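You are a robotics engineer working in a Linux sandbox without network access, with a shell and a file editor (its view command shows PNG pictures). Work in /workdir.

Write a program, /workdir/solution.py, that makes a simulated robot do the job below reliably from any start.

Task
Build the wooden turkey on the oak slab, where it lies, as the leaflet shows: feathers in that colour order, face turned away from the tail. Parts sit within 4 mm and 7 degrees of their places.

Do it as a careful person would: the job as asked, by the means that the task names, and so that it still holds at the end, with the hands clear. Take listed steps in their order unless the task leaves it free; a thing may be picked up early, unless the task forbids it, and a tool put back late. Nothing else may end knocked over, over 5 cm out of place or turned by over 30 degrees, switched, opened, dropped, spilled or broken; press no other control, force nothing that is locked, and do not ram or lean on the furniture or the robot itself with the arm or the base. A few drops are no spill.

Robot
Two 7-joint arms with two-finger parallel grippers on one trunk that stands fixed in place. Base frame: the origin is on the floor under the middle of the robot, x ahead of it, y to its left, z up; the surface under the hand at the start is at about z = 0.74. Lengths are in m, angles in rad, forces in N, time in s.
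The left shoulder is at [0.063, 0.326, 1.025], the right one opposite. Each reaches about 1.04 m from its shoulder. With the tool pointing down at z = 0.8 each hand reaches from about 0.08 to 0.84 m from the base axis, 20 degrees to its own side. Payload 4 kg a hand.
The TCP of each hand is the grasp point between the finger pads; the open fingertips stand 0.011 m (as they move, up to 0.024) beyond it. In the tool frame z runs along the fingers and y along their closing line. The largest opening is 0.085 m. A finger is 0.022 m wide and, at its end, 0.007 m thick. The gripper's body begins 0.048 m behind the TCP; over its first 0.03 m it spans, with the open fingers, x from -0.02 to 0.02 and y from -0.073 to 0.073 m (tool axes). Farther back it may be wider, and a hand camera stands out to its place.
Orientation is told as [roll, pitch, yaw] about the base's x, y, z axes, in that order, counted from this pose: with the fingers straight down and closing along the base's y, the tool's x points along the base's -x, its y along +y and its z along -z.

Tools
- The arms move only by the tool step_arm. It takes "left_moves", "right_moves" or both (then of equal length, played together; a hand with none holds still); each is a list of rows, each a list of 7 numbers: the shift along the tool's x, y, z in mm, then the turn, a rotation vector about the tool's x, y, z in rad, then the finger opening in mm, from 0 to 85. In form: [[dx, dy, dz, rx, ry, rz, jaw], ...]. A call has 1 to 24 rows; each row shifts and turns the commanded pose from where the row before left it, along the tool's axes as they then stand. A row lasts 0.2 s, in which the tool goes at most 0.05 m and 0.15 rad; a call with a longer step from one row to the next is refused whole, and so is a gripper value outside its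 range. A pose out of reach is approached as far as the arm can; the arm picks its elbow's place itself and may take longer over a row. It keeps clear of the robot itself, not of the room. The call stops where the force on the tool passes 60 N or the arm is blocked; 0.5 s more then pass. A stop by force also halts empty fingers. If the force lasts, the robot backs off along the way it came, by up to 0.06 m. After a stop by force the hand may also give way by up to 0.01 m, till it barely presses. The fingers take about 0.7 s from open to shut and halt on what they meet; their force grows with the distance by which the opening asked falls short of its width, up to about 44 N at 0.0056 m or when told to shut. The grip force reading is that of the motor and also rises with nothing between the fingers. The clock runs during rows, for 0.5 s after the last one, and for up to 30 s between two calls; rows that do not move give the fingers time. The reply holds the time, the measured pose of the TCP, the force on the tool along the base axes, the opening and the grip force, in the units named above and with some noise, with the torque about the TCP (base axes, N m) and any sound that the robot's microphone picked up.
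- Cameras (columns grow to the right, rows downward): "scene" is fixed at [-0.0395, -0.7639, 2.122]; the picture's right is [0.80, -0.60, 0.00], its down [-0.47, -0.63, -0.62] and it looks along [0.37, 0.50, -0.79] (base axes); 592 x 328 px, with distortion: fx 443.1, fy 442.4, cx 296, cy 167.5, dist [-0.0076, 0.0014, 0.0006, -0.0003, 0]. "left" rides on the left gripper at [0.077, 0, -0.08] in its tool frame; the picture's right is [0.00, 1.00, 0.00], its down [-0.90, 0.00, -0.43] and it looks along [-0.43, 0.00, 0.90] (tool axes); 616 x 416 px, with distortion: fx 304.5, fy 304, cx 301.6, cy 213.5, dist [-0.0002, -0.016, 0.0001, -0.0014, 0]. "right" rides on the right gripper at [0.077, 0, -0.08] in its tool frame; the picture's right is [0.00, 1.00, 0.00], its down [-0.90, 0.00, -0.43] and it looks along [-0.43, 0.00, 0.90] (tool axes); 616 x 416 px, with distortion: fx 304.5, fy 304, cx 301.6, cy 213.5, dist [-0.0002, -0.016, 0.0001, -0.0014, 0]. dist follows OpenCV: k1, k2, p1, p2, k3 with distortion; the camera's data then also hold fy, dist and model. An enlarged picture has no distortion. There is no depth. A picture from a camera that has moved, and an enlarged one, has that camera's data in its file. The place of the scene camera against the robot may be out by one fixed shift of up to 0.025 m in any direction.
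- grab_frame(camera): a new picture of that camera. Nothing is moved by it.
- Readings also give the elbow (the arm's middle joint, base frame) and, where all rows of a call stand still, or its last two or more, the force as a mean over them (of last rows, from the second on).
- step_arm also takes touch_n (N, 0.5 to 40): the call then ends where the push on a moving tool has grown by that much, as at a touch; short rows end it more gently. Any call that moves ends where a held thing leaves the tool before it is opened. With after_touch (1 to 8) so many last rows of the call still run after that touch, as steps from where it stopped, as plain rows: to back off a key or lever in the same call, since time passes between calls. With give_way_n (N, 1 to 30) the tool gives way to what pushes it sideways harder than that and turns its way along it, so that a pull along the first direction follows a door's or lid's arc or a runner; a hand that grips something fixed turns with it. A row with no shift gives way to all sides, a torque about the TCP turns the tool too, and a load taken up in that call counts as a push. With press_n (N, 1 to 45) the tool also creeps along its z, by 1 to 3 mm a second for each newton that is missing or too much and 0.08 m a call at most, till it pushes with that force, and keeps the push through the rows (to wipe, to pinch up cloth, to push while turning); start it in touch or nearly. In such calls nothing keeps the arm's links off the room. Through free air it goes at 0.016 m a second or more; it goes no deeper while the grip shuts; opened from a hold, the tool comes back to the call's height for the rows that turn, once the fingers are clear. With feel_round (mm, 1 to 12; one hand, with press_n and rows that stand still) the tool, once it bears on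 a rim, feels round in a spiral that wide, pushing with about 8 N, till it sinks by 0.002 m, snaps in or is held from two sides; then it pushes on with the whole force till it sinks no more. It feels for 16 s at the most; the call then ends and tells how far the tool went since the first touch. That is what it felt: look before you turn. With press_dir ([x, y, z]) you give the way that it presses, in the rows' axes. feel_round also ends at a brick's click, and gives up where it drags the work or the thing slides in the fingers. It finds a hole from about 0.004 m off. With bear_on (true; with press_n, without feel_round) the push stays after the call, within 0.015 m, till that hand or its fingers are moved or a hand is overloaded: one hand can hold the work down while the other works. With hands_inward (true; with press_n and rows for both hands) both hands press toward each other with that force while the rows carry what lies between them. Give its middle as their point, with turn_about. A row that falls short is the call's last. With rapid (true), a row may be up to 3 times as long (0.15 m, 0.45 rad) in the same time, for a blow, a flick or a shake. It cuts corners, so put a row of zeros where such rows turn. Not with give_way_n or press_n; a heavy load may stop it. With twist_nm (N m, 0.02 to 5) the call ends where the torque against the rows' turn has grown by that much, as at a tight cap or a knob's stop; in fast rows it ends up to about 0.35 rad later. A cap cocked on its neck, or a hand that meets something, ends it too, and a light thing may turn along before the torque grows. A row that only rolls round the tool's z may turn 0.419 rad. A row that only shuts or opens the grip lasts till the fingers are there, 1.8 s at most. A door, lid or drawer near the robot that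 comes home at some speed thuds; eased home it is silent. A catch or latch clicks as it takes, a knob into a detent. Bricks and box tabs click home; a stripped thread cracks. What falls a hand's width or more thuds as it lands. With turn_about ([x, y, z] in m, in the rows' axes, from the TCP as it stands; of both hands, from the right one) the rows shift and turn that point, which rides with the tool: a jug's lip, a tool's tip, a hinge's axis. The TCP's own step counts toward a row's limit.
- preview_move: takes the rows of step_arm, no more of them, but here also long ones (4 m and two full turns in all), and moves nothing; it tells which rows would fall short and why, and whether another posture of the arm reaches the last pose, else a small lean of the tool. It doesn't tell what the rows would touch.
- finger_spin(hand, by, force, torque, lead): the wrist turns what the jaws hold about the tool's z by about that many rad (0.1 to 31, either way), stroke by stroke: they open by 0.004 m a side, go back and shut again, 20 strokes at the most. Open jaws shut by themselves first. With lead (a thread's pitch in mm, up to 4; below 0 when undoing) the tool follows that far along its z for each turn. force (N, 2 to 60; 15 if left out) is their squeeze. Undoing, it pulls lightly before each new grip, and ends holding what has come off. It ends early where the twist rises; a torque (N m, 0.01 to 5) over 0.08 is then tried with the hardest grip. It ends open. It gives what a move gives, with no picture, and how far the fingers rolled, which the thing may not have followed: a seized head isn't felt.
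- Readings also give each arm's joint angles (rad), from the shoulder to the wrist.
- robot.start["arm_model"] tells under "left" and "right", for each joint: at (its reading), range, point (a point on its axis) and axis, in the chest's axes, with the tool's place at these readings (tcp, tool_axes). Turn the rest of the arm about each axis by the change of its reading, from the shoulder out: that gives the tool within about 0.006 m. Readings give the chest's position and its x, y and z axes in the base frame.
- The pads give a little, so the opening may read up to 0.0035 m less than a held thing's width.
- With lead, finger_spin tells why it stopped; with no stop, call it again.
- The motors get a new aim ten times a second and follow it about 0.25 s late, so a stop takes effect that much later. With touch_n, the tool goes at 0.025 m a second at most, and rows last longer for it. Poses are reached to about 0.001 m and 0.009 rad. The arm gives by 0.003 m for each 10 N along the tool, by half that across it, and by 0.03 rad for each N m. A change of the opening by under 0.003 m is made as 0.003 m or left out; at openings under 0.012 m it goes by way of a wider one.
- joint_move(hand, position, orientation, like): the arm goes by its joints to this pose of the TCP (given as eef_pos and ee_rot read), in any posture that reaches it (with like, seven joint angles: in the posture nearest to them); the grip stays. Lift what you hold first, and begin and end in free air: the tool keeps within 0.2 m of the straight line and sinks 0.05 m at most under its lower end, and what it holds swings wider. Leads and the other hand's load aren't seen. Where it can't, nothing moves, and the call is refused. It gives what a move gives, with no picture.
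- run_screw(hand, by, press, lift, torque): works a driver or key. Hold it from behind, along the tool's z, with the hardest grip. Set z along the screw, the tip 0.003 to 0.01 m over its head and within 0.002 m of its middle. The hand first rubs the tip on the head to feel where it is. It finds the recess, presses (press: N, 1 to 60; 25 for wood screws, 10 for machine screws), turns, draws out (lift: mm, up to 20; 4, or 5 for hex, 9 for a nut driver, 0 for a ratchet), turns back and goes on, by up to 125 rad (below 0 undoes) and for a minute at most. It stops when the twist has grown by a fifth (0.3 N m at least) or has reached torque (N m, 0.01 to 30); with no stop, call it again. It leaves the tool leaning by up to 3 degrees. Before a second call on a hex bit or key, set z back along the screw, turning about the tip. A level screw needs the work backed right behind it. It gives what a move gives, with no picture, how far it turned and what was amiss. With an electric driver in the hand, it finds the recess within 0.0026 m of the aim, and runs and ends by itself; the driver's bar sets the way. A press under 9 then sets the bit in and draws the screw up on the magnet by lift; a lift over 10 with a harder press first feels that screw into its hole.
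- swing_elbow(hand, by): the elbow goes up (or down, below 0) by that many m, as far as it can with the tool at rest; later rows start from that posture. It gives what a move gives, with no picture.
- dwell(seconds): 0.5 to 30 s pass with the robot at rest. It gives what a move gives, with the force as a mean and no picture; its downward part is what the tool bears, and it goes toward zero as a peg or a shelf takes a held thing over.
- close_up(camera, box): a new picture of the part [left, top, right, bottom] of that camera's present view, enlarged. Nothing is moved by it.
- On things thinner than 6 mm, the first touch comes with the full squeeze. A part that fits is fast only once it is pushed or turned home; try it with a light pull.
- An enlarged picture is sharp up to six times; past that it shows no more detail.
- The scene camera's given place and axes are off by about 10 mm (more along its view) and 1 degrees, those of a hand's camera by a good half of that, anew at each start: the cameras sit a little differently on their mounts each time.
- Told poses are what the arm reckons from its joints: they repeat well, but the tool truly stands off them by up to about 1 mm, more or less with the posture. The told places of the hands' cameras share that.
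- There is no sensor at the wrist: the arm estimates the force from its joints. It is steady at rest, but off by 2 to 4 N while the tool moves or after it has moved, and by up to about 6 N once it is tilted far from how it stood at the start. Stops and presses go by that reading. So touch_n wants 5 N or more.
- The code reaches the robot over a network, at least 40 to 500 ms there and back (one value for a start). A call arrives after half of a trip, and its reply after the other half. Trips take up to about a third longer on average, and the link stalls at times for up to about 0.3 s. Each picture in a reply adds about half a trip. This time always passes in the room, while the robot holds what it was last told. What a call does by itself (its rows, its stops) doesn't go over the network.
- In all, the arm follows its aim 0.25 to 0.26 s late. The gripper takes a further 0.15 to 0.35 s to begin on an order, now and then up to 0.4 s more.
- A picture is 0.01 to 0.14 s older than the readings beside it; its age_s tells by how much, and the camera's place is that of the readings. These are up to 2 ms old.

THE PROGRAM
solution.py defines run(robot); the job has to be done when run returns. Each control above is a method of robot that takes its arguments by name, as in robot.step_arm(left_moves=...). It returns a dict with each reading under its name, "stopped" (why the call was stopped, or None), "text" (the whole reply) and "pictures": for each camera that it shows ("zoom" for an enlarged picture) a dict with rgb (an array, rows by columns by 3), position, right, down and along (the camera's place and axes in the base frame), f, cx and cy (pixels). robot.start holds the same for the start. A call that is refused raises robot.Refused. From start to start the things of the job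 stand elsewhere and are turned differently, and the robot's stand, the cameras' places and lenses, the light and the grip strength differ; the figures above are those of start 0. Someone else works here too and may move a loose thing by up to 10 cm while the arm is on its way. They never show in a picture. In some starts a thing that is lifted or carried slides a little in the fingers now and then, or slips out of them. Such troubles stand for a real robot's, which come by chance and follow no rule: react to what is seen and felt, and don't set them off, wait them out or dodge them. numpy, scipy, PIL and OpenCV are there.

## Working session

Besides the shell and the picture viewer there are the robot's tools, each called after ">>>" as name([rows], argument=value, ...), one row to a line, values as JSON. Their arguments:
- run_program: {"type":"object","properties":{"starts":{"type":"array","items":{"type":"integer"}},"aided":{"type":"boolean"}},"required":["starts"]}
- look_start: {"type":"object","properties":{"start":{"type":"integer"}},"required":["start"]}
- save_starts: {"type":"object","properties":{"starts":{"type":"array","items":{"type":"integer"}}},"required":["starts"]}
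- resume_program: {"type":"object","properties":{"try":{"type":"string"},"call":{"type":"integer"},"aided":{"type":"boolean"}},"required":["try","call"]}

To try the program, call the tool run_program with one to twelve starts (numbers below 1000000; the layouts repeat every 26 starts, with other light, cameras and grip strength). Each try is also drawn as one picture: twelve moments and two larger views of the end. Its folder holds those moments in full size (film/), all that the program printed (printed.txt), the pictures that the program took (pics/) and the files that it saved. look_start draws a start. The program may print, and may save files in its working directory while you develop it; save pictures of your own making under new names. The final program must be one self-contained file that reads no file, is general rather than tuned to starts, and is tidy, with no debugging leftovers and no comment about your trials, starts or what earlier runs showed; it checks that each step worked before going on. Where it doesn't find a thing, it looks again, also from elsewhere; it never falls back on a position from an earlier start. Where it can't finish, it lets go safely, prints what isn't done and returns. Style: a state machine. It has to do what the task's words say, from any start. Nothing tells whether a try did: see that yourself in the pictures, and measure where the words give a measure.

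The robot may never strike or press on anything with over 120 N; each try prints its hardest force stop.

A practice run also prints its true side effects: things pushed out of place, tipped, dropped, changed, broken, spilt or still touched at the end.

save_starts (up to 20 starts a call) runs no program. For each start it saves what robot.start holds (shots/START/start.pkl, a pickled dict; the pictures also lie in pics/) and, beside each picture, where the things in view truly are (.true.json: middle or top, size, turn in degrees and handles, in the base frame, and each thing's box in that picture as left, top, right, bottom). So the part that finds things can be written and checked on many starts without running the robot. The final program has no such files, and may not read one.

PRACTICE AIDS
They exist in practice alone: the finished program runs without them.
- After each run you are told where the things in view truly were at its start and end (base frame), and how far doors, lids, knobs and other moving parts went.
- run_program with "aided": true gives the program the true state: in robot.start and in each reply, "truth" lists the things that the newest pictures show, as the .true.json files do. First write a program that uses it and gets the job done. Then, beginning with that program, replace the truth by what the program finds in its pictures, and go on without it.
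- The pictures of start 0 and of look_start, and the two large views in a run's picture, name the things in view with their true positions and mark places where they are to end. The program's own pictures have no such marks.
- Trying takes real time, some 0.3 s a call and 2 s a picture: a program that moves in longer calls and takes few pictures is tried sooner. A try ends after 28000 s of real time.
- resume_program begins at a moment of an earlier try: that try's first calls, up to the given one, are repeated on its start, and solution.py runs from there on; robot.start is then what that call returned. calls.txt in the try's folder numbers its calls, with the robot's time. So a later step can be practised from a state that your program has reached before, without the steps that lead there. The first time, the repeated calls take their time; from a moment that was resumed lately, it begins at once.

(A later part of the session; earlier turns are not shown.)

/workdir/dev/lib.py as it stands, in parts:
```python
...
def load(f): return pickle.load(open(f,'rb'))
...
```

```bash
cd /workdir && cat src/70_find.py; cat dev/trace.py dev/log.py dev/restore.py dev/mkrestore.py dev/see.py dev/lib.py dev/ed.py
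```

```text
# ---------------------------------------------------------------- finding things

BOARD_CELL = 8 * MM
PATCH_PIXEL = 1.25 * MM
EDGE_BINS = 8
PART_SPREAD = (0.17, 0.2, 0.5)


def likeness(colours, wanted, spread=(0.13, 0.15, 0.55)):
    return np.exp(-0.5 * (((colours - wanted) / spread) ** 2).sum(-1))


def bluest_place(views):
    """The board's rough pose from where the table looks blue, or None."""
    level = TABLE_TOP + BOARD_THICKNESS
    xs, ys = np.arange(-0.3, 1.5, BOARD_CELL), np.arange(-0.9, 0.9, BOARD_CELL)
    cells = np.stack(np.meshgrid(xs, ys, [level]), -1).reshape(-1, 3)
    near = (np.abs(cells[:, :2] - (0.6, 0)) < (0.35, 0.8)).all(1)
    votes = np.zeros(len(cells))
    for view in views:
        seen = np.nonzero(near)[0]
        seen = seen[view.shows(cells[seen], ())]
        if len(seen) > 300:
            colours = view.colours_at(cells[seen])
            warmth = colours[:, :2].sum(1)
            table = np.median(colours[warmth > np.percentile(warmth, 55)], axis=0)
            votes[seen] += likeness(colours, table - TABLE_COLOUR) - likeness(colours, table)
    votes = np.clip(votes, -1, 1).reshape(len(ys), len(xs)).astype(np.float32)
    reach = np.arange(-56, 57) * BOARD_CELL
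    grid = np.stack(np.meshgrid(reach, reach, [-1 * MM]), -1).reshape(-1, 3)
    best = (0.0, None)
    for yaw in range(0, 360, 3):
        points = apply(spin(EZ, -yaw), grid)
        off = BOARD.solids[0].heights(points).max(1)
        wood = distance(points + 5 * MM * EZ, [Thing(BOARD, np.eye(4)), Thing(SLAB, np.eye(4))], 2 * MM) < 0
        pattern = np.where((off < 0) & ~wood, 1.0, -1.0 * (off < 40 * MM)).reshape(len(reach), -1)
        score = cv2.filter2D(votes, -1, (pattern / np.abs(pattern).sum()).astype(np.float32))
        row, column = np.unravel_index(score.argmax(), score.shape)
        if score[row, column] > best[0]:
            best = (score[row, column], pose(at=(xs[column], ys[row], level)) @ spin(EZ, yaw))
    return best[1] if best[0] > 0.25 else None



def gradients(image):
    return [cv2.Sobel(image, -1, *order, scale=1 / 8) for order in ((1, 0), (0, 1))]


def hue(colour):
    """The angle of a colour round the white of paper."""
    return np.arctan2(colour[..., 1] - PAPER_COLOUR[1], colour[..., 0] - PAPER_COLOUR[0])


def name_feathers(colours):
    """Shares the feathers' colour names out among seven measured colours."""
    named = hue(np.array([COLOURS[name] for name in FEATHER_COLOURS]))
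    return [FEATHER_COLOURS[i] for i in linear_sum_assignment((hue(np.array(colours))[:, None] - named) ** 2)[1]]


def fits_colour(views, part, others, rivals=()):
    """False if the pictures show another colour than the part's, or one more like that of a rival."""
    tints = [view.tint(apply(part.pose, part.shape.core), others) for view in views]
    tints = [tint for tint in tints if tint is not None]
    if not tints:
        return True
    tint = np.mean(tints, axis=0)
    nearest = min([part, *rivals], key=lambda other: abs(hue(np.array(COLOURS[other.colour])) - hue(tint)))
    return nearest is part and likeness(tint, COLOURS[part.colour], PART_SPREAD) > 0.004


class Evidence:
    """What a picture shows that the known things do not account for."""

    def __init__(self, view, world):
        self.view, self.world = view, world
        self.mask = view.explained(world.seen(), [Thing(LEAFLET_STAND, world.leaflet.pose)])

    def spots(self):
        """Places on the table, the board or the slab with unexplained edges over them."""
        change = np.linalg.norm(np.dstack(gradients(self.view.image)), axis=2)
        edges = (change > 2.4 * EDGE_CONTRAST) & (cv2.dilate(self.mask, np.ones((5, 5))) == 0)
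        xs, ys = np.arange(-300, 420, 4), np.arange(-660, 660, 4)
        cells = self.world.ground(apply(self.world.board.pose, grid(xs, ys, [0]) * MM))
        pixels = self.view.project(cells + 12 * MM * EZ).reshape(len(xs), len(ys), 2)
        density = sample(cv2.blur(edges.astype(np.float32), (5, 5)), pixels) * self.view.inside(pixels)
        density = cv2.GaussianBlur(density, (0, 0), 4)
        return cells[((density == cv2.dilate(density, np.ones((9, 9)))) & (density > 0.025)).ravel()]

    def layers(self, spot, radius, colour):
        """For a patch round a spot: how much it speaks for an edge in each direction, and for a colour.

        Also gives the map from points onto the patch.
        """
        view = self.view
        scale = apply(inv(view.camera), spot)[2] / view.focal[0] / PATCH_PIXEL
        size = 2 * int(radius / PATCH_PIXEL)
        origin = size / 2 - scale * view.project(spot)

        def cut(image, **border):
            return cv2.warpAffine(image, np.c_[scale * np.eye(2), origin], (size, size), **border)

        image = cv2.GaussianBlur(view.image, (0, 0), 0.4 / scale) if scale < 0.8 else view.image
        dx, dy = gradients(cut(image, borderMode=cv2.BORDER_REPLICATE))
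        unseen = cv2.dilate(cut(self.mask, borderValue=1), np.ones((3, 3))) > 0
        angles = np.arange(EDGE_BINS) * np.pi / EDGE_BINS
        change = np.array([np.linalg.norm(np.cos(a) * dy - np.sin(a) * dx, axis=2) for a in angles])
        most = change.max(0) + 1e-6
        edges = (change / most) ** 6 * most ** 3 / (most ** 3 + (1.6 * EDGE_CONTRAST) ** 3) * ~unseen
        edges = [cv2.blur(cv2.dilate(layer, np.ones((3, 3))), (3, 3)) for layer in edges]
        edges = [np.maximum(layer, 0.3 * unseen) - 0.15 - 0.6 * cv2.blur(layer, (17, 17)) for layer in edges]
        tinted = 0.3 * (likeness(cut(view.colours), COLOURS[colour], PART_SPREAD) - 0.4)
        return np.array([*edges, tinted], np.float32), lambda points: scale * view.project(points) + origin


def search(evidence, part, turns, spot, heights, reach=28 * MM):
    """Scores and rough poses, best first, of a part that lies near a spot in one of the turns."""
    shape = part.shape
    poses = turns @ pose(at=-shape.centre)
    poses = pose(at=spot - np.outer(apply(poses, shape.corners)[..., 2].min(1), EZ)) @ poses
    steps = np.arange(-reach, reach + MM, 2 * PATCH_PIXEL)
    offsets = grid(steps, steps, np.array(heights) * MM)
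    pictures = []
    for item in evidence:
        layers, onto = item.layers(spot, 3 * shape.radius + 2 * reach + 25 * MM, part.colour)
        moves = np.round((onto(spot + offsets) - onto(spot)) / 2).astype(int)
        windows = np.lib.stride_tricks.sliding_window_view(layers, 2 * np.ptp(moves, axis=0)[::-1] + 1, (1, 2))
        sights = (apply(inv(poses), item.view.camera[None, :3, 3])[:, 0] - shape.centre) @ SIGHTS.T
        pictures.append((windows[..., ::2, ::2], onto, moves.min(0), (moves - moves.min(0)).T, sights.argmax(1)))
    scores = np.zeros(len(poses))
    for i, where in enumerate(poses):
        total = 0
        for windows, onto, low, (column, row), sights in pictures:
            rows = shape.sketches[sights[i]]
            rim, ahead, inner = onto(apply(where, np.stack([rows[:, :3], rows[:, :3] + MM * rows[:, 3:6],
                                                            0.4 * shape.centre + 0.6 * rows[:, :3]])))
            bins = np.round(np.arctan2(*(ahead - rim).T[::-1]) / np.pi * EDGE_BINS).astype(int) % EDGE_BINS
            x, y = np.clip(np.round(np.r_[rim, inner]).astype(int) + 2 * low, 0, np.array(windows.shape[2:0:-1]) - 1).T
            sums = windows[np.r_[bins, np.full(len(bins), EDGE_BINS)], y, x].sum(0)
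            total = total + sums[row, column] / np.sqrt(len(rows))
        scores[i] = total.max() / len(pictures)
        where[:3, 3] += offsets[total.argmax()]
    order = np.argsort(-scores)
    return scores[order], poses[order]


def best_fit(views, shape, guesses, others, spread):
    """Fits a shape from each of the guesses. Gives the best fit's pose and the share of it that is borne out."""
    best = (-np.inf, guesses[0], 0.0)
    for guess in guesses:
        for view in views:
            view.told.pose = view.told.guess
        thing = Thing(shape, guess, spread)
        refine(views, [thing], others, (3, 2.2, 1.5, 1, 0.6))
        share, count = support(views, thing, others, 0.6)
        merit = (share - 0.45) * np.sqrt(count)
        buried = np.mean(distance(apply(thing.pose, shape.core), others, MM) < -MM)
        if merit > best[0] and count > 1.2 * len(shape.sketches[0]) and buried < 0.25:
            best = (merit, thing.pose, share)
    return best[1:]


def identify(views, world, part, spot):
    """The pose of a part that lies near a spot, and how well the pictures bear it out."""
    evidence, others = [Evidence(view, world) for view in views], world.seen()
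    spread = doubt(4, 10, pose(at=part.shape.centre))
    guesses = search(evidence, part, part.kind.resting, spot, range(-9, 20, 3))[1][:5]
    where, share = best_fit(views, part.shape, guesses, others, spread)
    if share < 0.8:
        guesses = search(evidence, part, part.kind.leaning, spot, range(-40, 25, 4))[1][:12]
        where, share = best_fit(views, part.shape, [where, *guesses], others, spread)
    return where, share


# ---- dev only: tracing
import traceback as _tb
STOP_AT=globals().get('STOP_AT'); VERB=globals().get('VERB',1)
_out=open('trace.txt','w')
def say(*a): print(*a,file=_out,flush=True)
def _state(b):
    w=b.world
    return dict(board=w.board and w.board.pose,slab=w.slab and w.slab.pose,leaflet=w.leaflet and w.leaflet.pose,parts=[(p.name,p.colour,p.pose,p.known,p.seated) for p in w.parts],
      part=w.parts.index(b.part) if b.part else None,arms=[(a.mount.pose,a.blue,a.load and w.parts.index(a.load),a.hold,a.grasp and (a.grasp.tool,a.grasp.width,a.grasp.cost),a.jaw,a.aim) for a in w.arms])
def _wrap(cls,name,before=None,after=None):
    f=getattr(cls,name)
    def g(s,*a,**k):
        if before: before(s,*a,**k)
        r=f(s,*a,**k)
        if after: after(s,r,*a,**k)
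        return r
    setattr(cls,name,g)
def _gd(g): return f'w{g.width} c{g.cost:.1f} at{g.tool[:3,3]/MM} z{g.tool[:3,2]}'
def run(robot):
    R=Logged(robot); b=Builder(R); w=b.world; t0=_time.time(); seen=Counter()
    if globals().get('RESTORE'): RESTORE(b); Builder.survey=lambda s:State[FIRST]
    def mark(*a): R.put(('mark',a,_state(b)))
    for st in State:
        if st is State.DONE: continue
        def before(s,st=st):
            say(f'[{R.n}|{R.t:.0f}s] {st.name} {s.part and s.part.name}'); mark(st.name); seen[st.name]+=1
            if STOP_AT and STOP_AT(s,st): raise KeyboardInterrupt
        _wrap(Builder,st.name.lower(),before)
    _wrap(Builder,'examine',lambda s,p,c:mark('examine',p.name,c),lambda s,r,p,c:say('   examine',p.name,c/MM,p.known,p.pose[2,:3]))
    _id=identify
    def ident(*a): r=_id(*a); say('     identify',round(r[1],2)); return r
    globals()['identify']=ident
    _wrap(Builder,'take',lambda s,way,tool:say('   take',way.arm.side,_gd(way.grasp),'dir',tool[:3,2],'corr',tw(inv(way.path[1])@tool),'open',way.opening),lambda s,r,way,tool:say('     opening',round(way.arm.opening,1),'F',way.arm.force,'err',tw(inv(tool)@way.arm.pose)))
    def bh(s,arm,*a,**k): s._h=arm.hold; mark('see_hold',arm.side)
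    _wrap(Builder,'see_hold',bh,lambda s,r,arm,views,*a,**k:say('   hold',r,round(support(views,arm.load,w.seen(),0.6)[0],2),'moved(tool axes)',tw(arm.hold@inv(s._h))))
    def aj(s,r,arm): say(f'   joint[{R.n}]',np.array(r),'tip',s.tip_error(),'rot',tw(inv(s.part.goal)@s.part.pose)[3:],'part',tw(inv(s.part.kind.alike(s._p,s.part.pose))@s.part.pose),'host',tw(inv(s._o)@s.part.host.pose)[:3]); mark('joint',arm.side,[t.pose for t in s.rig.told.values()])
    def bj(s,arm): s._p,s._o=s.part.pose,s.part.host.pose
    _wrap(Builder,'see_joint',bj,aj)
    def ap(s,r,arm,mm,*a,**k): say(f'   push {mm:.1f}',r,'tip',s.tip_error(),'F',(arm.force-s._f)@s.part.goal[:3,:3])
    def bp(s,arm,mm,*a,**k):
        if s.tip_error()[2]>0: s._f=arm.force; say('   before push: tip',s.tip_error())
    _wrap(Builder,'push',bp,ap)
    _wrap(Builder,'carry',None,lambda s,r:say('   place',s.way.arm.side,'dir',s.way.path[1][:3,2],'watch',unit(s.part.pose[:3,3]-s.way.arm.other.camera[:3,3])))
    _wrap(Rig,'park',lambda s,a,*k:say('   park',a.side))
    def tb(s,st,e):
        say('  TROUBLE',st.name,e if isinstance(e,Trouble) else _tb.format_exc())
        if sum(s.troubles.values())>=globals().get('MAXT',6): raise KeyboardInterrupt
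    _wrap(Builder,'troubled',tb)
    try: EXPERIMENT(b,R,mark) if 'EXPERIMENT' in globals() else b.run()
    except KeyboardInterrupt: pass
    except Exception: say(_tb.format_exc()); print(_tb.format_exc()[-400:])
    mark('end')
    print('seated',sum(p.seated for p in w.parts),'sim',round(R.t),'calls',R.n,'wall',round(_time.time()-t0),'cpu',round(_time.process_time()))


# ---- dev only
import pickle as _pk, time as _time
np.set_printoptions(precision=2,suppress=True,linewidth=170)
def tw(T): d=log6(T); return np.r_[d[:3]/MM,d[3:]/DEG]
def _pack(r):
    r=dict(r)
    if r.get('pictures'): r['pictures']={k:dict(p,rgb=cv2.imencode('.jpg',np.asarray(p['rgb']),[1,97,cv2.IMWRITE_JPEG_SAMPLING_FACTOR,cv2.IMWRITE_JPEG_SAMPLING_FACTOR_444])[1]) for k,p in r['pictures'].items()}
    return r
class Logged:
    def __init__(s,robot):
        s._r=robot; s.start=globals().get('START0') or robot.start; s.Refused=robot.Refused; s.f=open('log.pkl','wb'); s.n=0; s.t=robot.start.get('time_s',0); s.truth={}; s.put(('start',{},_pack(s.start))); s.see(robot.start)
    def put(s,x): _pk.dump(x,s.f); s.f.flush()
    def see(s,r):
        for t in r.get('truth') or []: s.truth[t['name']]=t
    def __getattr__(s,name):
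        def call(**kw):
            s.n+=1
            try: r=getattr(s._r,name)(**kw)
            except s.Refused as e:
                s.put((name,kw,{'refused':str(e)})); print('  refused',name,str(e)[:150]); raise
            s.t=r.get('time_s',s.t); s.see(r); s.put((name,kw,_pack(r))); return r
        return call


import base64,zlib
_ST,_LAST,_S=_pk.loads(zlib.decompress(base64.b64decode('eJzVWXlATFv8b5kSRQhZehQeyU5I8s4k3k0p5FkfMtWtaUzNNIvqZX1J8kZKF9kSniU7PU+FTqlsRVpFtKfdFM8LFb9z753pVZoWv39+v/NHc+75fu85n+92vt/vbTvjwHUDJWpsIQwlPYQiHp+POxG2EnWRqxtuLyQwJdmQaHFxZ5E9jjvb83lCYh1hiIFX4UETC3oPw0DMpRflP837FQO1gQYH7e6a4RJNGbe9gCeimOX7YGCDg016XURj8wou6UUxO/MEjnhr3m8m8o1FPIGHuHNmGjOPj7u7ursQGLiZbbJrtdUHiTa17iJw5ctOxUD0YXIckfSjSByeq7tIn+XuwsVlst6ri2go4/6BgZdaC2PWzwAYLJJNQP0cpzV6lzQwkIwYLA7swMCHvYvz0SLGVCUJU8fKRcS5DjxPer8Uxzpz/V/jMJDxSYAtMJFi4N9jfWLz/2Tikt4CVxd2G1W/nhLbu8ZwLwbTvyS5rf18GQN16FlSxkBCytm/1TX8VteaNHfXlC3buovaluH+Vt19aUJLfTe7VX+a9o3CYfmHe/vWGv6LgaJPuSOflW7AYH0wW3BNPwkDH52pgUhyo3x8Mch/vIoWUvg56fEbE/s0y9lC48mnjnke2bgUg/lf1gan2Zohjfew56WPeI9L+jiycaFIH2nbVeTKc2+jxKEzi6r0LCYi78ab9ryM/oCsSfOzvGiw1Pa1ChXT2v3b8uHtq1XOh+MSDb6ro0gsQGeRQaomdMTdcWqq0QxYMshd7Mb3nmTvyBPgk9zEXJErSyBgeRMSLXsB7shzF4oEYkcREUJI1ChOQtLD3YlmCSGslfwIC2UHwp+wIwytla1V/Qj2JImak8ibj5OvqDibEAG7aaqqRNmMsLW1tfqKBvXHWklEOARYDN7MmrZ8ilE0DEjPK9AMqYCvR6vvOJCgzCQQWaJGmYNgT2RPIU9jT2t5lil6+xe7seEB18pA/OxRVj6+pVCuCOpthhPP072Dl/ssvkrguwvhqvMznsyxLYY97EMXDZQUQfpoFpeH3FHx26Wsk9nG0hyQ+2kr544oF5BiROhU0m8rOxMY0+c6fTmoOHqhJ8F22nVVHL3Rk1Ot7MmZfPI5S7kmQuwqbE9cNfpMw6R9Uz0nGmyDD2Ki9qrXrgCU7iIsZL/TW4uv5sZzwrmERF3AcnJloYkay4W6nMHdyUNPxG56JFEVuDgQNpbKNktUrFX9CbFc3629RLEKvmR6VYyZmgMWDx/EsXmfDv0HvXhav+wd6JrtZFhptSjVgsaIunQbhyWgS7bj5HnsCSypbpZ8dnaSm/H2XNA128m5J1roVRXNtAKy3SjbsX/BmEINua0oy72Q25G0FedaS8sJZRdSZ5ajTzKCtJBBkH4eCmSW7Krl4mgutoNNuLINW2Y1Bpklumw037jHJxf8/RzQ3h4D8kL8/dZk1HXRaHLccqPR+H/umtFUe+4Z4fi2WmZpJswcjw8pWtVVo8m55U4v2+3/gdFKN5gHzFrUymhiSU+WwM2efgeZjh1E2k+FJZLVDW+mfgwPmoSBFw3gbF7jb6hu0C7xDr6zAtUNpuzrR8ztUWZ6ZngyP3o2qhsCy9O0l15GaWy16M2vlVo4MiPKibg8ycRp8OYHj9sdhDFlEyp5xCkfut+QLszGmLIJrpgXoINMjtopYUzGT9L1D7VEHfDGKa0Y0s+yKRxjyiYKeBFKPpm+m1PhlailVX7DozCQNZycjcBgHM91vovJDzSEqwYTPafuQ3k8S0yVi61TIbi3ccm1dz6RiDyg+E7Gml0YeBhL1To0OcVD68aBiiJUODVGjzp1zAsDORlr/PxD8mjy878XnHwc54uB+1QlOhNt855ciqfJr87H//LIrxaVrJEu4Z96cjGQSe8nI59+3msu/09EPrtosq+PFQYSRHc4Wz/lIiEZLC/X5nT/bcKGta2EyJxgFlaNyjvp2Zua2mNvt5Exp4kElYzBy9ByW/J+UwzUyGoLilwc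MMv6/jmEstwtiayhMJiscURF/OPPNLmM9ELrBxgsiQjRLMjLwGBKSyFKJ1evyEq9iPgaBt4UVkZicAldBlJkuCzCaMryaSwMTpdP/is11IVcVye6qAmgBy5RFTny29b7cu3s/Fm443kuqoh6ing8rn3Lgki+KwYsZOcA2ck0yuZVOZ8cT6coxWwnMs4gXSY2PtVb9SNqPYqaZtYXp6WgMvHArBMRW3VQUei690nk5iOIVK1bdbXvKLJM1Or1bO5RskxUvXqroi/Ojv+/HVnsx21jCrYfU5fugwH91e4g8trPZDPWxt/il/6OXKUQgy//qc2Z/2wACg8yOPoZ0+Tk0AdFvzPR5vnymMreGxXzoG+yLKYqqWDB4HPklai+bkN+TRloMwYzlNi5f1zyQGSPPNfL8xJl5PEZCSwdJmpdmgy+TrKswMAD4eDGJZa6SLwMheEEWoXTG9RHIORoQh47zr61ePDFxmjJVsPR6JJFOIa9RDV+JdkOLIyhyQX7T6stGzMYAyUP/5q9qq8DBgpTLzwJ8y2hyeWPV57bdW8sCifTcQ+8z97EQPCQp2RrQJNLTBu2Bn09hIIxedz6sGFIDTZbqKilycsXhdqr/0u0V7mzX7WII3YerQ26YmuhjTPk/TC5GmcXKIwc+SEKIqe1rb8B1CJyxGIyObXTyudmOaeav0NBk3jv46y/Thmj/lKHOqadVh4UDfitELuCnCj7ENXoYrBBdsd+08qD6hRyPMHgJ7rB7qiVB4/JbdHeIEyeQRKpk3y61co/6qSVr3pKdYsoYskzllZjQIKa9DEV3hj46kdFF7o6D+xQH/16Mrq/KY+fiMUxxlR4ZTb9004rfyNPKe2W7mqUSo4vJOMMZfYRZIoLar+VL+OTScYD3emP3iajGxoDb3sP8xAHjmyvlYflfcm7+wIGs2VtMFOd/tzQTisfpzqdGuhakZmeqUK3yu218rBYJixMIjvtDwkYzKG0bte9Vr7504nCVr75u0jdmeJl9U9foBMp7aJM8oYxOARlWAyW0upFd7R8JQ2l8f7uoe218rkzf9MOOohuu5collBMY+A9H0VpsBJO+beaA48lcGqnHGRYM3YR7FmtG1r2nPba2e3X9EVhTV+lILuk8pr/8jlwb55Pkih6JTD8FKDfL7cI5HwMOx6/cg6IPKWR+hXxLeMfjTxepwv/3hwSq2oeCRv8xNHW0Svhgt06SmOHDgYXLCsek/utez1+7+2KMqDU4aiV1eFCLsuB4IxRRjVuDy7Ocubi7ZW5lFwcI8SFgPd5f+jiq9Qq4HbaRfosJxRUXVxsc+V4PrCdfEv/k1c1sHErdpr/LAh6NO6PMmmSgqWT7C9rRBIw/h+h2oewaFhTsyL946l8OP+2UQx3vS8Axk9U/n5WBabn9k3mF1d1DbganyUQUeY3lDBELFcuwTFB8DqBrkjnxy499Lv6uUyhzjXONM1XEmYp1PnGgu1/ZUq7pvPdASLkQpoC3EnfGWeJ2LiAQO01rtCdOsOewMww26lbqBC7S+0ft8VbkoEi7PvX1fgcqewO9j48qmn4D746vfC9EqROXjm9pgMJ5t0kYg7Pi1IoQUQ0scq3exJ441wuz7OFBPTC90qw0GRgVFQHEuz8ceMiVmqCQgnCNM0rA7slQW8XAY67/yeAGvX8vfhfhA+fGvi2RCF+1q0nt4ZsU+xDzwOHDprUxTunfQtwln1/9C6LeHVzdQfoR5t76hw6mKYQfUrB/XOzu4e+TQRwrL4ffcm+U2PrO0BvYjE4snCBYu+vqYx/N6hb6FvdPRzz74e+PnTDpXsdQN9WfclSLU2x2xeZue8c2S3oDAeekzfB2dw55i23a/2Ch8SBuqkDL9XGSuEOq8wZ5gb94Lg9pkeNokrA7KhnK2pipQC/6JIWhPi0p9gmjpm5DtbWb2bkGxXAJ4VKGmY/rAO+xj+YnigdDY6O3RPRiDAn9nawKD/YHcw9+GI3/kZXd4Kzs3PYIQMvbxg16TG4P4Qfc9ROCkeGm/lOUNsCgYtZSKNDGfBZMHUotJOChqOFjaUTHgPrZVrzY108gVmIx+ENMxPhCd+UIdc/8eErRi/Nh6HboWBt8YgIBPuttm75hfpuqdqTrMw4ku93j6drNiWcDVPsHiMFdvd1VHMUZtXMP59ce1neDcwU2P8N4nOBh8vdOkBcdkW/1/CXGQoRv7eznF3WHcQSBhtnORGco51j5mROu/XAIRFmXdUb8WTwadD/TcmViGApuPowcNxPxQUgjntDAo0KwcWGAj7zbiUcf35D4aJ5scBxWnyZz6BsqPnrGXy8XyXo+cVFMymgEIiryoJs3t0By0X8k3YLyruBWZXNEhGc051Dzko4yZA0SOGE85saRheEQ/Ypq4LC9RiMUVs3RntX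GTBs8rebUBAOeJcjPEi+Gr0d03d7T4e3mQvAOe4ZuJftaeyF+uGfDcCxWcoz4MFUaE+aY61f+vUd3Si3cAmDLBcJayUJgyVwo8vGTrDXn8qyDURn6a6uVq9Q8YMz/nm9+tGYdfBevks4prccakQtDxih6gcunP8jOBjxERWpKXfvTgDzEzatm+LgBPt7aU/+oLcOJFjdBoUGk+HsYZYnyftjqb0/d7G2S5ewt/uFWwaQ/KfI9q2b4shPy8zTwhTyN27hXB3q32Go4cCYy5nUVp3ImXdk4NxEpSRgZOCTFL25AqSeVfcOPVEE5t99fcb4aS5gxmc8v76/BgiSPnv2GJMFfxq9UPxo90NA7PNuOns/EZhinq/0BmQD5uhh49caFwBcurK4t1UFtAn/U8DTqeuSnMipOkFZ6Ra2UYi0ty020LYROANDpTpjvd7+0NbibuSM3Uvgmojd98b6OcNNp6SGUsR30d803rDYBf5rm7NWI54LU/KDdSs0/MHpuNt7To9iA0vdjXMFiO8w44eHhr87w66g7MwacXNuxJAbbRjo95D83T4ns393reH8yDb9wpcqEKq+qHSLUj7UH/l1Tmy5G4jbnJduJSwDaecOXbNxzoJzN9TXv/+xGI5Qm/o4fFEZmJDyedCwO8kwtMfRtGT3bLiKY3RAh1sC95s//2uBtBQmJ5df2NL3bRetgYv9iUn/A9rtTJo=')))
for _p in _ST['pictures'].values(): _p['rgb']=np.zeros(_p['rgb'],np.uint8)
START0=_ST; FIRST='CHOOSE'
def restore(w,S):
    if S['board'] is None: return
    w.board,w.slab,w.leaflet=Thing(BOARD,S['board']),Thing(SLAB,S['slab']),Thing(LEAFLET,S['leaflet'])
    if S['parts']:
        w.parts=parts_in_order(w.slab,[p[1] for p in S['parts'][1:8]])
        for p,(n,c,X,k,s) in zip(w.parts,S['parts']): p.put(X); p.known=k; p.seated=s
    for a,(m,blue,load,hold,g,jaw,aim) in zip(w.arms,S['arms']):
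        a.mount.put(m); a.blue=blue; a.load=None if load is None else w.parts[load]; a.hold=hold; a.grasp=g and Grasp(*g); a.jaw=jaw; a.aim=aim

def RESTORE(b):
    restore(b.world,_S); b.part=None if _S['part'] is None else b.world.parts[_S['part']]
    for a in b.world.arms: a.read(_LAST)
"""mkrestore.py run call [STATE]: writes dev/restore.py, which puts back the machine's state at the last mark of that call"""
from lib import *
import base64,zlib,inspect
d,call=sys.argv[1],int(sys.argv[2]); f=open(f'/workdir/runs/{d}/log.pkl','rb'); k=0; last=None
while True:
    try: n,kw,r=pickle.load(f)
    except EOFError: break
    if n=='start':
        st={x:y for x,y in r.items() if x not in('truth','text')}; last=st
        st['pictures']={c:dict(p,rgb=cv2.imdecode(p['rgb'],1).shape) for c,p in r['pictures'].items()}
    elif n=='mark':
        if k==call and (len(sys.argv)<4 or kw[0] in(sys.argv[3],'end') or 'S' not in globals()): S=r
    else:
        k+=1
        if k>call: break
        if 'left_eef_pos' in r: last={x:y for x,y in r.items() if x.startswith(('left_','right_'))}
blob=base64.b64encode(zlib.compress(pickle.dumps((st,last,S)))).decode()
src=open('/workdir/dev/lib.py').read(); src=src[src.index('def restore('):src.index('def replay(')]
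open('/workdir/dev/restore.py','w').write(f'''

import base64,zlib
_ST,_LAST,_S=_pk.loads(zlib.decompress(base64.b64decode({blob!r})))
for _p in _ST['pictures'].values(): _p['rgb']=np.zeros(_p['rgb'],np.uint8)
START0=_ST; FIRST={sys.argv[3] if len(sys.argv)>3 else 'CHOOSE'!r}
{src}
def RESTORE(b):
    restore(b.world,_S); b.part=None if _S['part'] is None else b.world.parts[_S['part']]
    for a in b.world.arms: a.read(_LAST)
''')
"""see.py run:call[,call] ... : draws the views of these calls with the world as of the next mark"""
from lib import *
ims=[]
for arg in sys.argv[1:]:
    d,cs=arg.split(':')
    for c in map(int,cs.split(',')):
        w,V,S=replay(d,c); v=V[c]; p=w.parts[S['part']] if S['part'] is not None else None
        for k,m in marks(d):
            if k[0]=='joint' and np.allclose(m['parts'][S['part']][2],p.pose) and np.allclose(m['slab'],S['slab']):
                for T in k[2]:
                    if gap(T,v.told.pose)[0]<0.01: v.told.pose=T
        if p is not None: p.known=True
        im=draw(v,w.seen(),scale=1.0); cv2.putText(im,f'{d} {c} {v.arm.side}',(5,15),0,0.5,(255,255,255)); ims.append(cv2.resize(im,(616,416)))
        if p is not None: print(d,c,support([v],p,w.seen(),0.6),v.tint(apply(p.pose,p.shape.core),w.seen(p)),p.colour)
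while len(ims)%3 and len(ims)>3: ims.append(ims[0]*0)
cv2.imwrite('/workdir/v/a.png',np.vstack([np.hstack(ims[i:i+3]) for i in range(0,len(ims),3)]))
import os,pickle,glob,json,time,sys
for _f in sorted(glob.glob('/workdir/src/*.py')): exec(compile(open(_f).read(),_f,'exec'))
np.set_printoptions(precision=2,suppress=True,linewidth=170)
sys.path.insert(0,'/workdir/dev')
from rect import tile
def load(f): return pickle.load(open(f,'rb'))
def tw(T): d=log6(T); return np.r_[d[:3]/MM,d[3:]/DEG]
def draw(view,things,others=(),scale=1.0,col=(0,255,0)):
    im=cv2.resize(view.rgb[:,:,::-1],None,fx=scale,fy=scale,interpolation=cv2.INTER_CUBIC)
    for t in things:
        p,w=view.outline(t,[*things,*others])
        for u in (view.project(p)+0.5)*scale-0.5: cv2.circle(im,(int(u[0]*16),int(u[1]*16)),9,col,-1,cv2.LINE_AA,4)
    return im
def start_of(s): return load(f'/workdir/shots/{s}/start.pkl')
def truth_of(s):
    T={}
    for c in ['scene','left','right']:
        for t in json.load(open(f'/workdir/shots/{s}/pics/000_{c}.true.json'))['things']: T[(t['name'],tuple(t['centre']))]=t
    return list(T.values())
def read_log(d):
    out=[]; f=open(f'/workdir/runs/{d}/log.pkl','rb')
    while True:
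        try: n,kw,r=pickle.load(f)
        except EOFError: break
        for p in (r.get('pictures') or {}).values(): p['rgb']=cv2.imdecode(p['rgb'],1)
        out.append((n,kw,r))
    return out
def data_views(d):
    """world after calibration, and the views by mark"""
    L=read_log(d); w=World(L[0][2]); rig=Rig(None,w); V={'calib':[rig.view(a,a.picture) for a in w.arms]}; key='calib'; truth={}
    for n,kw,r in L:
        for t in r.get('truth') or []: truth[t['name']]=t
        if n=='mark':
            if kw[0]=='calib':
                w.board,w.slab,w.leaflet=Thing(BOARD,kw[1]),Thing(SLAB,kw[1]),Thing(LEAFLET,kw[1]@LEAFLET_PLACE)
                for a,m in zip(w.arms,kw[2]): a.mount.put(m)
            key=kw[0]
        elif n in('step_arm','joint_move') and 'refused' not in r:
            rig.note(r,w.left if 'left_moves' in kw or kw.get('hand')=='left' else w.right,None)
        elif n in('grab_frame','close_up'):
            a=w.left if kw['camera']=='left' else w.right; V.setdefault(key,[]).append(rig.view(a,list(r['pictures'].values())[0]))
    return w,V,truth
def marks(d):
    out=[]; f=open(f'/workdir/runs/{d}/log.pkl','rb')
    while True:
        try: n,kw,r=pickle.load(f)
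        except EOFError: break
        if n=='mark': out.append((kw,r))
    return out
def restore(w,S):
    if S['board'] is None: return
    w.board,w.slab,w.leaflet=Thing(BOARD,S['board']),Thing(SLAB,S['slab']),Thing(LEAFLET,S['leaflet'])
    if S['parts']:
        w.parts=parts_in_order(w.slab,[p[1] for p in S['parts'][1:8]])
        for p,(n,c,X,k,s) in zip(w.parts,S['parts']): p.put(X); p.known=k; p.seated=s
    for a,(m,blue,load,hold,g,jaw,aim) in zip(w.arms,S['arms']):
        a.mount.put(m); a.blue=blue; a.load=None if load is None else w.parts[load]; a.hold=hold; a.grasp=g and Grasp(*g); a.jaw=jaw; a.aim=aim
def replay(d,call):
    """world as of the first mark at or after a call number, and the views so far as (call, view)"""
    f=open(f'/workdir/runs/{d}/log.pkl','rb'); k=0; V=[]; rows=[]
    while True:
        try: n,kw,r=pickle.load(f)
        except EOFError: break
        if n=='start': w=World(dict(r,pictures={c:dict(p,rgb=cv2.imdecode(p['rgb'],1)) for c,p in r['pictures'].items()})); rig=Rig(None,w); continue
        if n=='mark':
            S=r
            if k>=call: break
            continue
        k+=1
        if 'refused' in r: continue
        if n in('grab_frame','close_up'):
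            if k>call-40:
                a=w.left if kw['camera']=='left' else w.right; p=list(r['pictures'].values())[0]; p['rgb']=cv2.imdecode(p['rgb'],1); v=rig.view(a,p); v.arm=a; V.append((k,v))
        else: rig.note(r,w.left if 'left_moves' in kw or kw.get('hand')=='left' else w.right,None)
    restore(w,S)
    for k,v in V: v.blue=v.arm.blue
    return w,dict(V),S
def sub(f,a,b,n=1):
    f='/workdir/src/'+f; s=open(f).read(); assert s.count(a)>=1,(f,a); open(f,'w').write(s.replace(a,b) if n==0 else s.replace(a,b,n))
def cut(f,a,b,new):
    """replace from the start of a up to (not including) b"""
    f='/workdir/src/'+f; s=open(f).read(); i=s.index(a); j=len(s) if b is None else s.index(b,i); open(f,'w').write(s[:i]+new+s[j:])
```

```bash
cd /workdir && ls runs | tail -12; cut -c1-190 runs/012_start8/trace.txt | sed -n 1,75p
```

```text
009_start2
009_start22
009_start3
009_start6
010_start1
011_start0
011_start4
011_start5
012_start11
012_start7
012_start8
012_start9
[0|0s] SURVEY None
   park right
[15|32s] READ None
   park left
[19|44s] SORT None
[21|47s] CHOOSE None
[21|47s] LOCATE None
     identify 0.92
   examine head [ 631.25 -202.2   772.62] True [ 0.82 -0.54  0.2 ]
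     identify 0.81
   examine pumpkin [745.05 -66.41 767.98] True [ 0.   -0.01  1.  ]
     identify 0.9
   examine body [ 543.72 -428.41  787.58] True [ 0. -0.  1.]
     identify 0.94
   examine hat [710.2   -0.82 775.73] True [ 0. -0.  1.]
[41|103s] CHOOSE None
[41|103s] PICK tail
   take right w20 c0.3 at[  0.    26.46 102.53] z[ 0.   -0.5  -0.87] dir [ 0.    0.5  -0.87] corr [-0.19  1.02 -0.43 -0.04  0.   -0.11] open 44
     opening 20.1 F [ 0.2 -0.6  1.7] err [ 0.3  -0.28 -0.02  0.05 -0.02  0.08]
[49|120s] DECIDE tail
   hold True 0.95 moved(tool axes) [-0.04  1.74 -0.15  0.58  0.04 -0.23]
[50|120s] CARRY tail
   place right dir [-0.01  0.5  -0.87] watch [ 0.79 -0.24 -0.56]
[52|132s] AIM tail
   joint[54] [0.9  0.96] tip [ 1.76  1.   21.75] rot [-0.07 -0.17  0.16] part [-0.01  0.17 -0.1  -0.08  0.05 -0.09] host [-1.54 -0.06 -0.12]
   joint[58] [0.89 0.95] tip [-0.35 -0.01  8.51] rot [-0.2   0.3  -0.42] part [ 0.02 -0.01 -0.02 -0.01 -0.03 -0.18] host [-0.05 -0.08 -0.02]
   joint[62] [0.9  0.95] tip [0.38 0.24 4.35] rot [ 0.09 -0.18 -0.03] part [ 0.43 -0.02 -0.26 -0.14  0.03 -0.1 ] host [-0.06 -0.01 -0.02]
[62|138s] INSERT tail
   before push: tip [-0.22 -0.19  1.68]
   push 6.2 None tip [ 0.54 -0.58 -4.62] F [-0.6  0.7  2. ]
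   push 10.4 None tip [  0.55  -0.38 -15.06] F [1.99 2.3  2.5 ]
   push 3.1 None tip [  0.43  -0.48 -16.84] F [1.69 2.9  5.  ]
   joint[69] [0.93 0.93] tip [ -0.16  -0.39 -16.57] rot [-0.11 -0.05  0.34] part [-0.67  0.06  0.23  0.19  0.17  0.28] host [-0.07 -0.05 -0.08]
[69|146s] RELEASE tail
   joint[73] [0.94 0.94] tip [ -0.33  -0.25 -16.54] rot [-0.02 -0.    0.15] part [ 0.16  0.09  0.03  0.08  0.03 -0.18] host [ 0.34 -0.05 -0.01]
[73|150s] CHOOSE tail
[73|150s] PICK red feather
   park left
   take right w6 c0.2 at[ 0.   -2.36 90.81] z[ 0.    0.26 -0.97] dir [ 0.    0.26 -0.97] corr [-0.21 -1.81  1.15 -0.16 -0.    0.55] open 30
     opening 6.1 F [0.7 0.5 0.6] err [ 0.21  0.22  0.42 -0.48  0.01  0.28]
[85|179s] DECIDE red feather
   hold True 0.94 moved(tool axes) [-0.97 -1.31  0.77 -0.78  0.26  1.46]
[86|179s] CARRY red feather
   place right dir [-0.01  0.96 -0.26] watch [ 0.8  -0.22 -0.55]
[88|192s] AIM red feather
   joint[90] [0.94 0.94] tip [-0.72 -1.35 19.11] rot [-0.32  0.09  2.26] part [ 1.   -0.5  -2.18 -0.26 -0.03  2.36] host [ 0.73 -0.34  0.47]
   joint[94] [0.94 0.94] tip [0.36 0.25 9.02] rot [-0.15 -0.32  0.02] part [ 0.02 -0.53 -0.18 -0.09 -0.08  0.04] host [ 0.06  0.63 -0.43]
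   joint[98] [0.94 0.95] tip [0.1  0.34 3.77] rot [ 0.28 -0.02  0.33] part [ 0.01 -0.14 -0.44 -0.08 -0.04 -0.02] host [-0.01  0.05 -0.05]
[98|198s] INSERT red feather
   before push: tip [0.6  1.18 1.03]
   push 5.5 None tip [ 0.02  0.64 -4.24] F [0.5  0.03 0.94]
   push 15.8 None tip [  0.42   0.68 -19.69] F [-0.21 -1.75  2.22]
   push 3.5 None tip [  1.61   0.78 -19.74] F [-1.64 -0.51  8.47]
   joint[108] [0.95 0.96] tip [  1.11  -0.13 -19.17] rot [ 0.43 -1.15  0.37] part [ 0.35 -0.33  0.11 -0.11 -0.26 -0.09] host [0.15 0.62 0.27]
   push 4.0 None tip [  1.65  -0.07 -19.4 ] F [-2.18  0.07 14.23]
   joint[111] [0.95 0.95] tip [  1.04  -0.16 -19.22] rot [ 0.68 -1.24  0.54] part [-0.56 -0.07 -0.28  0.1   0.21  0.01] host [-0.14  0.42 -0.21]
   push 4.0 None tip [  1.56  -0.2  -19.71] F [-1.86  1.76 17.29]
   joint[114] [0.93 0.95] tip [  0.87  -0.16 -19.24] rot [ 0.71 -1.32  1.15] part [0.13 0.7  0.11 0.03 0.15 0.13] host [-0.18  0.64  0.42]
   push -24.2 None tip [-2.08 -1.   -6.24] F [-0.79 -1.02  0.32]
[115|217s] AIM red feather
   joint[117] [0.93 0.95] tip [-1.67  1.11 -6.81] rot [1.16 1.58 0.89] part [-1.76  1.3  -0.13  0.87  0.99  0.32] host [ 0.33 -0.78 -0.42]
   joint[121] [0.95 0.94] tip [ 1.72 -1.35  9.22] rot [-0.79 -0.85 -0.31] part [ 1.79 -1.39  0.4  -0.74 -0.96 -0.17] host [-0.01 -0.02  0.08]
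   joint[125] [0.96 0.95] tip [0.61 0.17 4.03] rot [-0.08 -0.29  0.04] part [ 0.16 -0.05  0.03 -0.11 -0.12 -0.11] host [ 0.15 -0.06 -0.02]
[125|223s] INSERT red feather
   before push: tip [ 0.39 -0.26  1.55]
   push 6.0 None tip [ 0.06 -0.22 -5.  ] F [ 1.51 -0.96  1.86]
   push 15.0 None tip [  0.    -0.05 -19.68] F [0.21 1.   2.08]
   push 3.5 None tip [  0.91  -0.   -19.65] F [-0.67  2.    6.93]
   joint[135] [0.95 0.95] tip [  0.37  -0.63 -19.15] rot [-0.02 -0.48 -0.34] part [-0.06 -0.19 -0.21 -0.1  -0.16 -0.15] host [0.14 0.8  0.02]
   push 4.0 None tip [  0.89  -0.43 -19.42] F [-1.22  3.11 12.19]
   joint[138] [0.96 0.96] tip [  0.41  -0.5  -19.18] rot [ 0.21 -0.75 -0.27] part [0.03 0.05 0.08 0.07 0.18 0.12] host [0.18 0.21 0.03]
   push 4.0 None tip [  1.03  -0.4  -19.45] F [-1.83  3.77 17.64]
   joint[141] [0.95 0.96] tip [  2.62  -1.94 -19.16] rot [-0.62 -2.28 -0.23] part [ 1.92 -1.48  0.39 -0.93 -1.24 -0.13] host [-0.01 -0.06  0.13]
   push -24.2 None tip [ 0.39 -2.26 -5.95] F [ 0.22  0.16 -1.87]
[142|242s] AIM red feather
```

```bash
cd /workdir; nproc
```

```text
2
```

```bash
cd /workdir && python3 -c "
import json
d=json.load(open('shots/0/pics/000_scene.true.json'))
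print(d.keys())
for t in d['things']: print({k:v for k,v in t.items() if k!='box'})
" | cut -c1-260; ls start0 start0/pics
```

```text
dict_keys(['time_s', 'things'])
{'name': 'tail holder', 'centre': [0.75, -0.235, 0.807], 'size': [0.12, 0.02, 0.117], 'yaw': -90.0, 'tilt': 0, 'foot_top_z': [0.749, 0.866]}
{'name': 'red feather', 'centre': [0.533, 0.315, 0.804], 'size': [0.036, 0.006, 0.112], 'yaw': -90.0, 'tilt': 2, 'foot_top_z': [0.748, 0.86]}
{'name': 'orange feather', 'centre': [0.653, 0.195, 0.804], 'size': [0.036, 0.006, 0.112], 'yaw': -90.0, 'tilt': 2, 'foot_top_z': [0.748, 0.86]}
{'name': 'yellow feather', 'centre': [0.533, 0.255, 0.804], 'size': [0.036, 0.006, 0.112], 'yaw': -90.0, 'tilt': 2, 'foot_top_z': [0.748, 0.86]}
{'name': 'green feather', 'centre': [0.653, 0.315, 0.804], 'size': [0.036, 0.006, 0.112], 'yaw': -90.0, 'tilt': 2, 'foot_top_z': [0.748, 0.86]}
{'name': 'yellow feather', 'centre': [0.653, 0.375, 0.804], 'size': [0.036, 0.006, 0.112], 'yaw': -90.0, 'tilt': 2, 'foot_top_z': [0.748, 0.86]}
{'name': 'orange feather', 'centre': [0.533, 0.195, 0.804], 'size': [0.036, 0.006, 0.112], 'yaw': -90.0, 'tilt': 2, 'foot_top_z': [0.748, 0.86]}
{'name': 'red feather', 'centre': [0.653, 0.255, 0.804], 'size': [0.036, 0.006, 0.112], 'yaw': -90.0, 'tilt': 2, 'foot_top_z': [0.748, 0.86]}
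{'name': 'turkey body', 'centre': [0.576, -0.275, 0.777], 'size': [0.086, 0.036, 0.096], 'yaw': -173.0, 'tilt': 92, 'foot_top_z': [0.747, 0.807]}
{'name': 'turkey wing', 'centre': [0.645, -0.21, 0.789], 'size': [0.036, 0.006, 0.082], 'yaw': -90.0, 'tilt': 0, 'foot_top_z': [0.748, 0.83]}
{'name': 'turkey wing', 'centre': [0.645, -0.275, 0.789], 'size': [0.036, 0.006, 0.082], 'yaw': -90.0, 'tilt': 0, 'foot_top_z': [0.748, 0.83]}
{'name': 'turkey head', 'centre': [0.653, -0.142, 0.758], 'size': [0.041, 0.029, 0.086], 'yaw': 87.0, 'tilt': 79, 'foot_top_z': [0.727, 0.79]}
{'name': 'turkey hat', 'centre': [0.766, 0.073, 0.762], 'size': [0.042, 0.04, 0.028], 'yaw': 152.0, 'tilt': 0, 'foot_top_z': [0.748, 0.776]}
{'name': 'wooden pumpkin', 'centre': [0.73, -0.085, 0.768], 'size': [0.04, 0.04, 0.04], 'yaw': 104.0, 'tilt': 0, 'foot_top_z': [0.748, 0.788]}
{'name': 'oak slab', 'centre': [0.59, 0.025, 0.771], 'size': [0.229, 0.169, 0.046], 'yaw': -90.0, 'tilt': 0, 'foot_top_z': [0.748, 0.794]}
{'name': 'turkey board', 'centre': [0.635, 0.025, 0.753], 'size': [0.76, 0.3, 0.026], 'yaw': -90.0, 'tilt': 0, 'foot_top_z': [0.74, 0.766]}
start0:
pics

start0/pics:
000_left.json
000_left.png
000_right.json
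000_right.png
000_scene.json
000_scene.png
```

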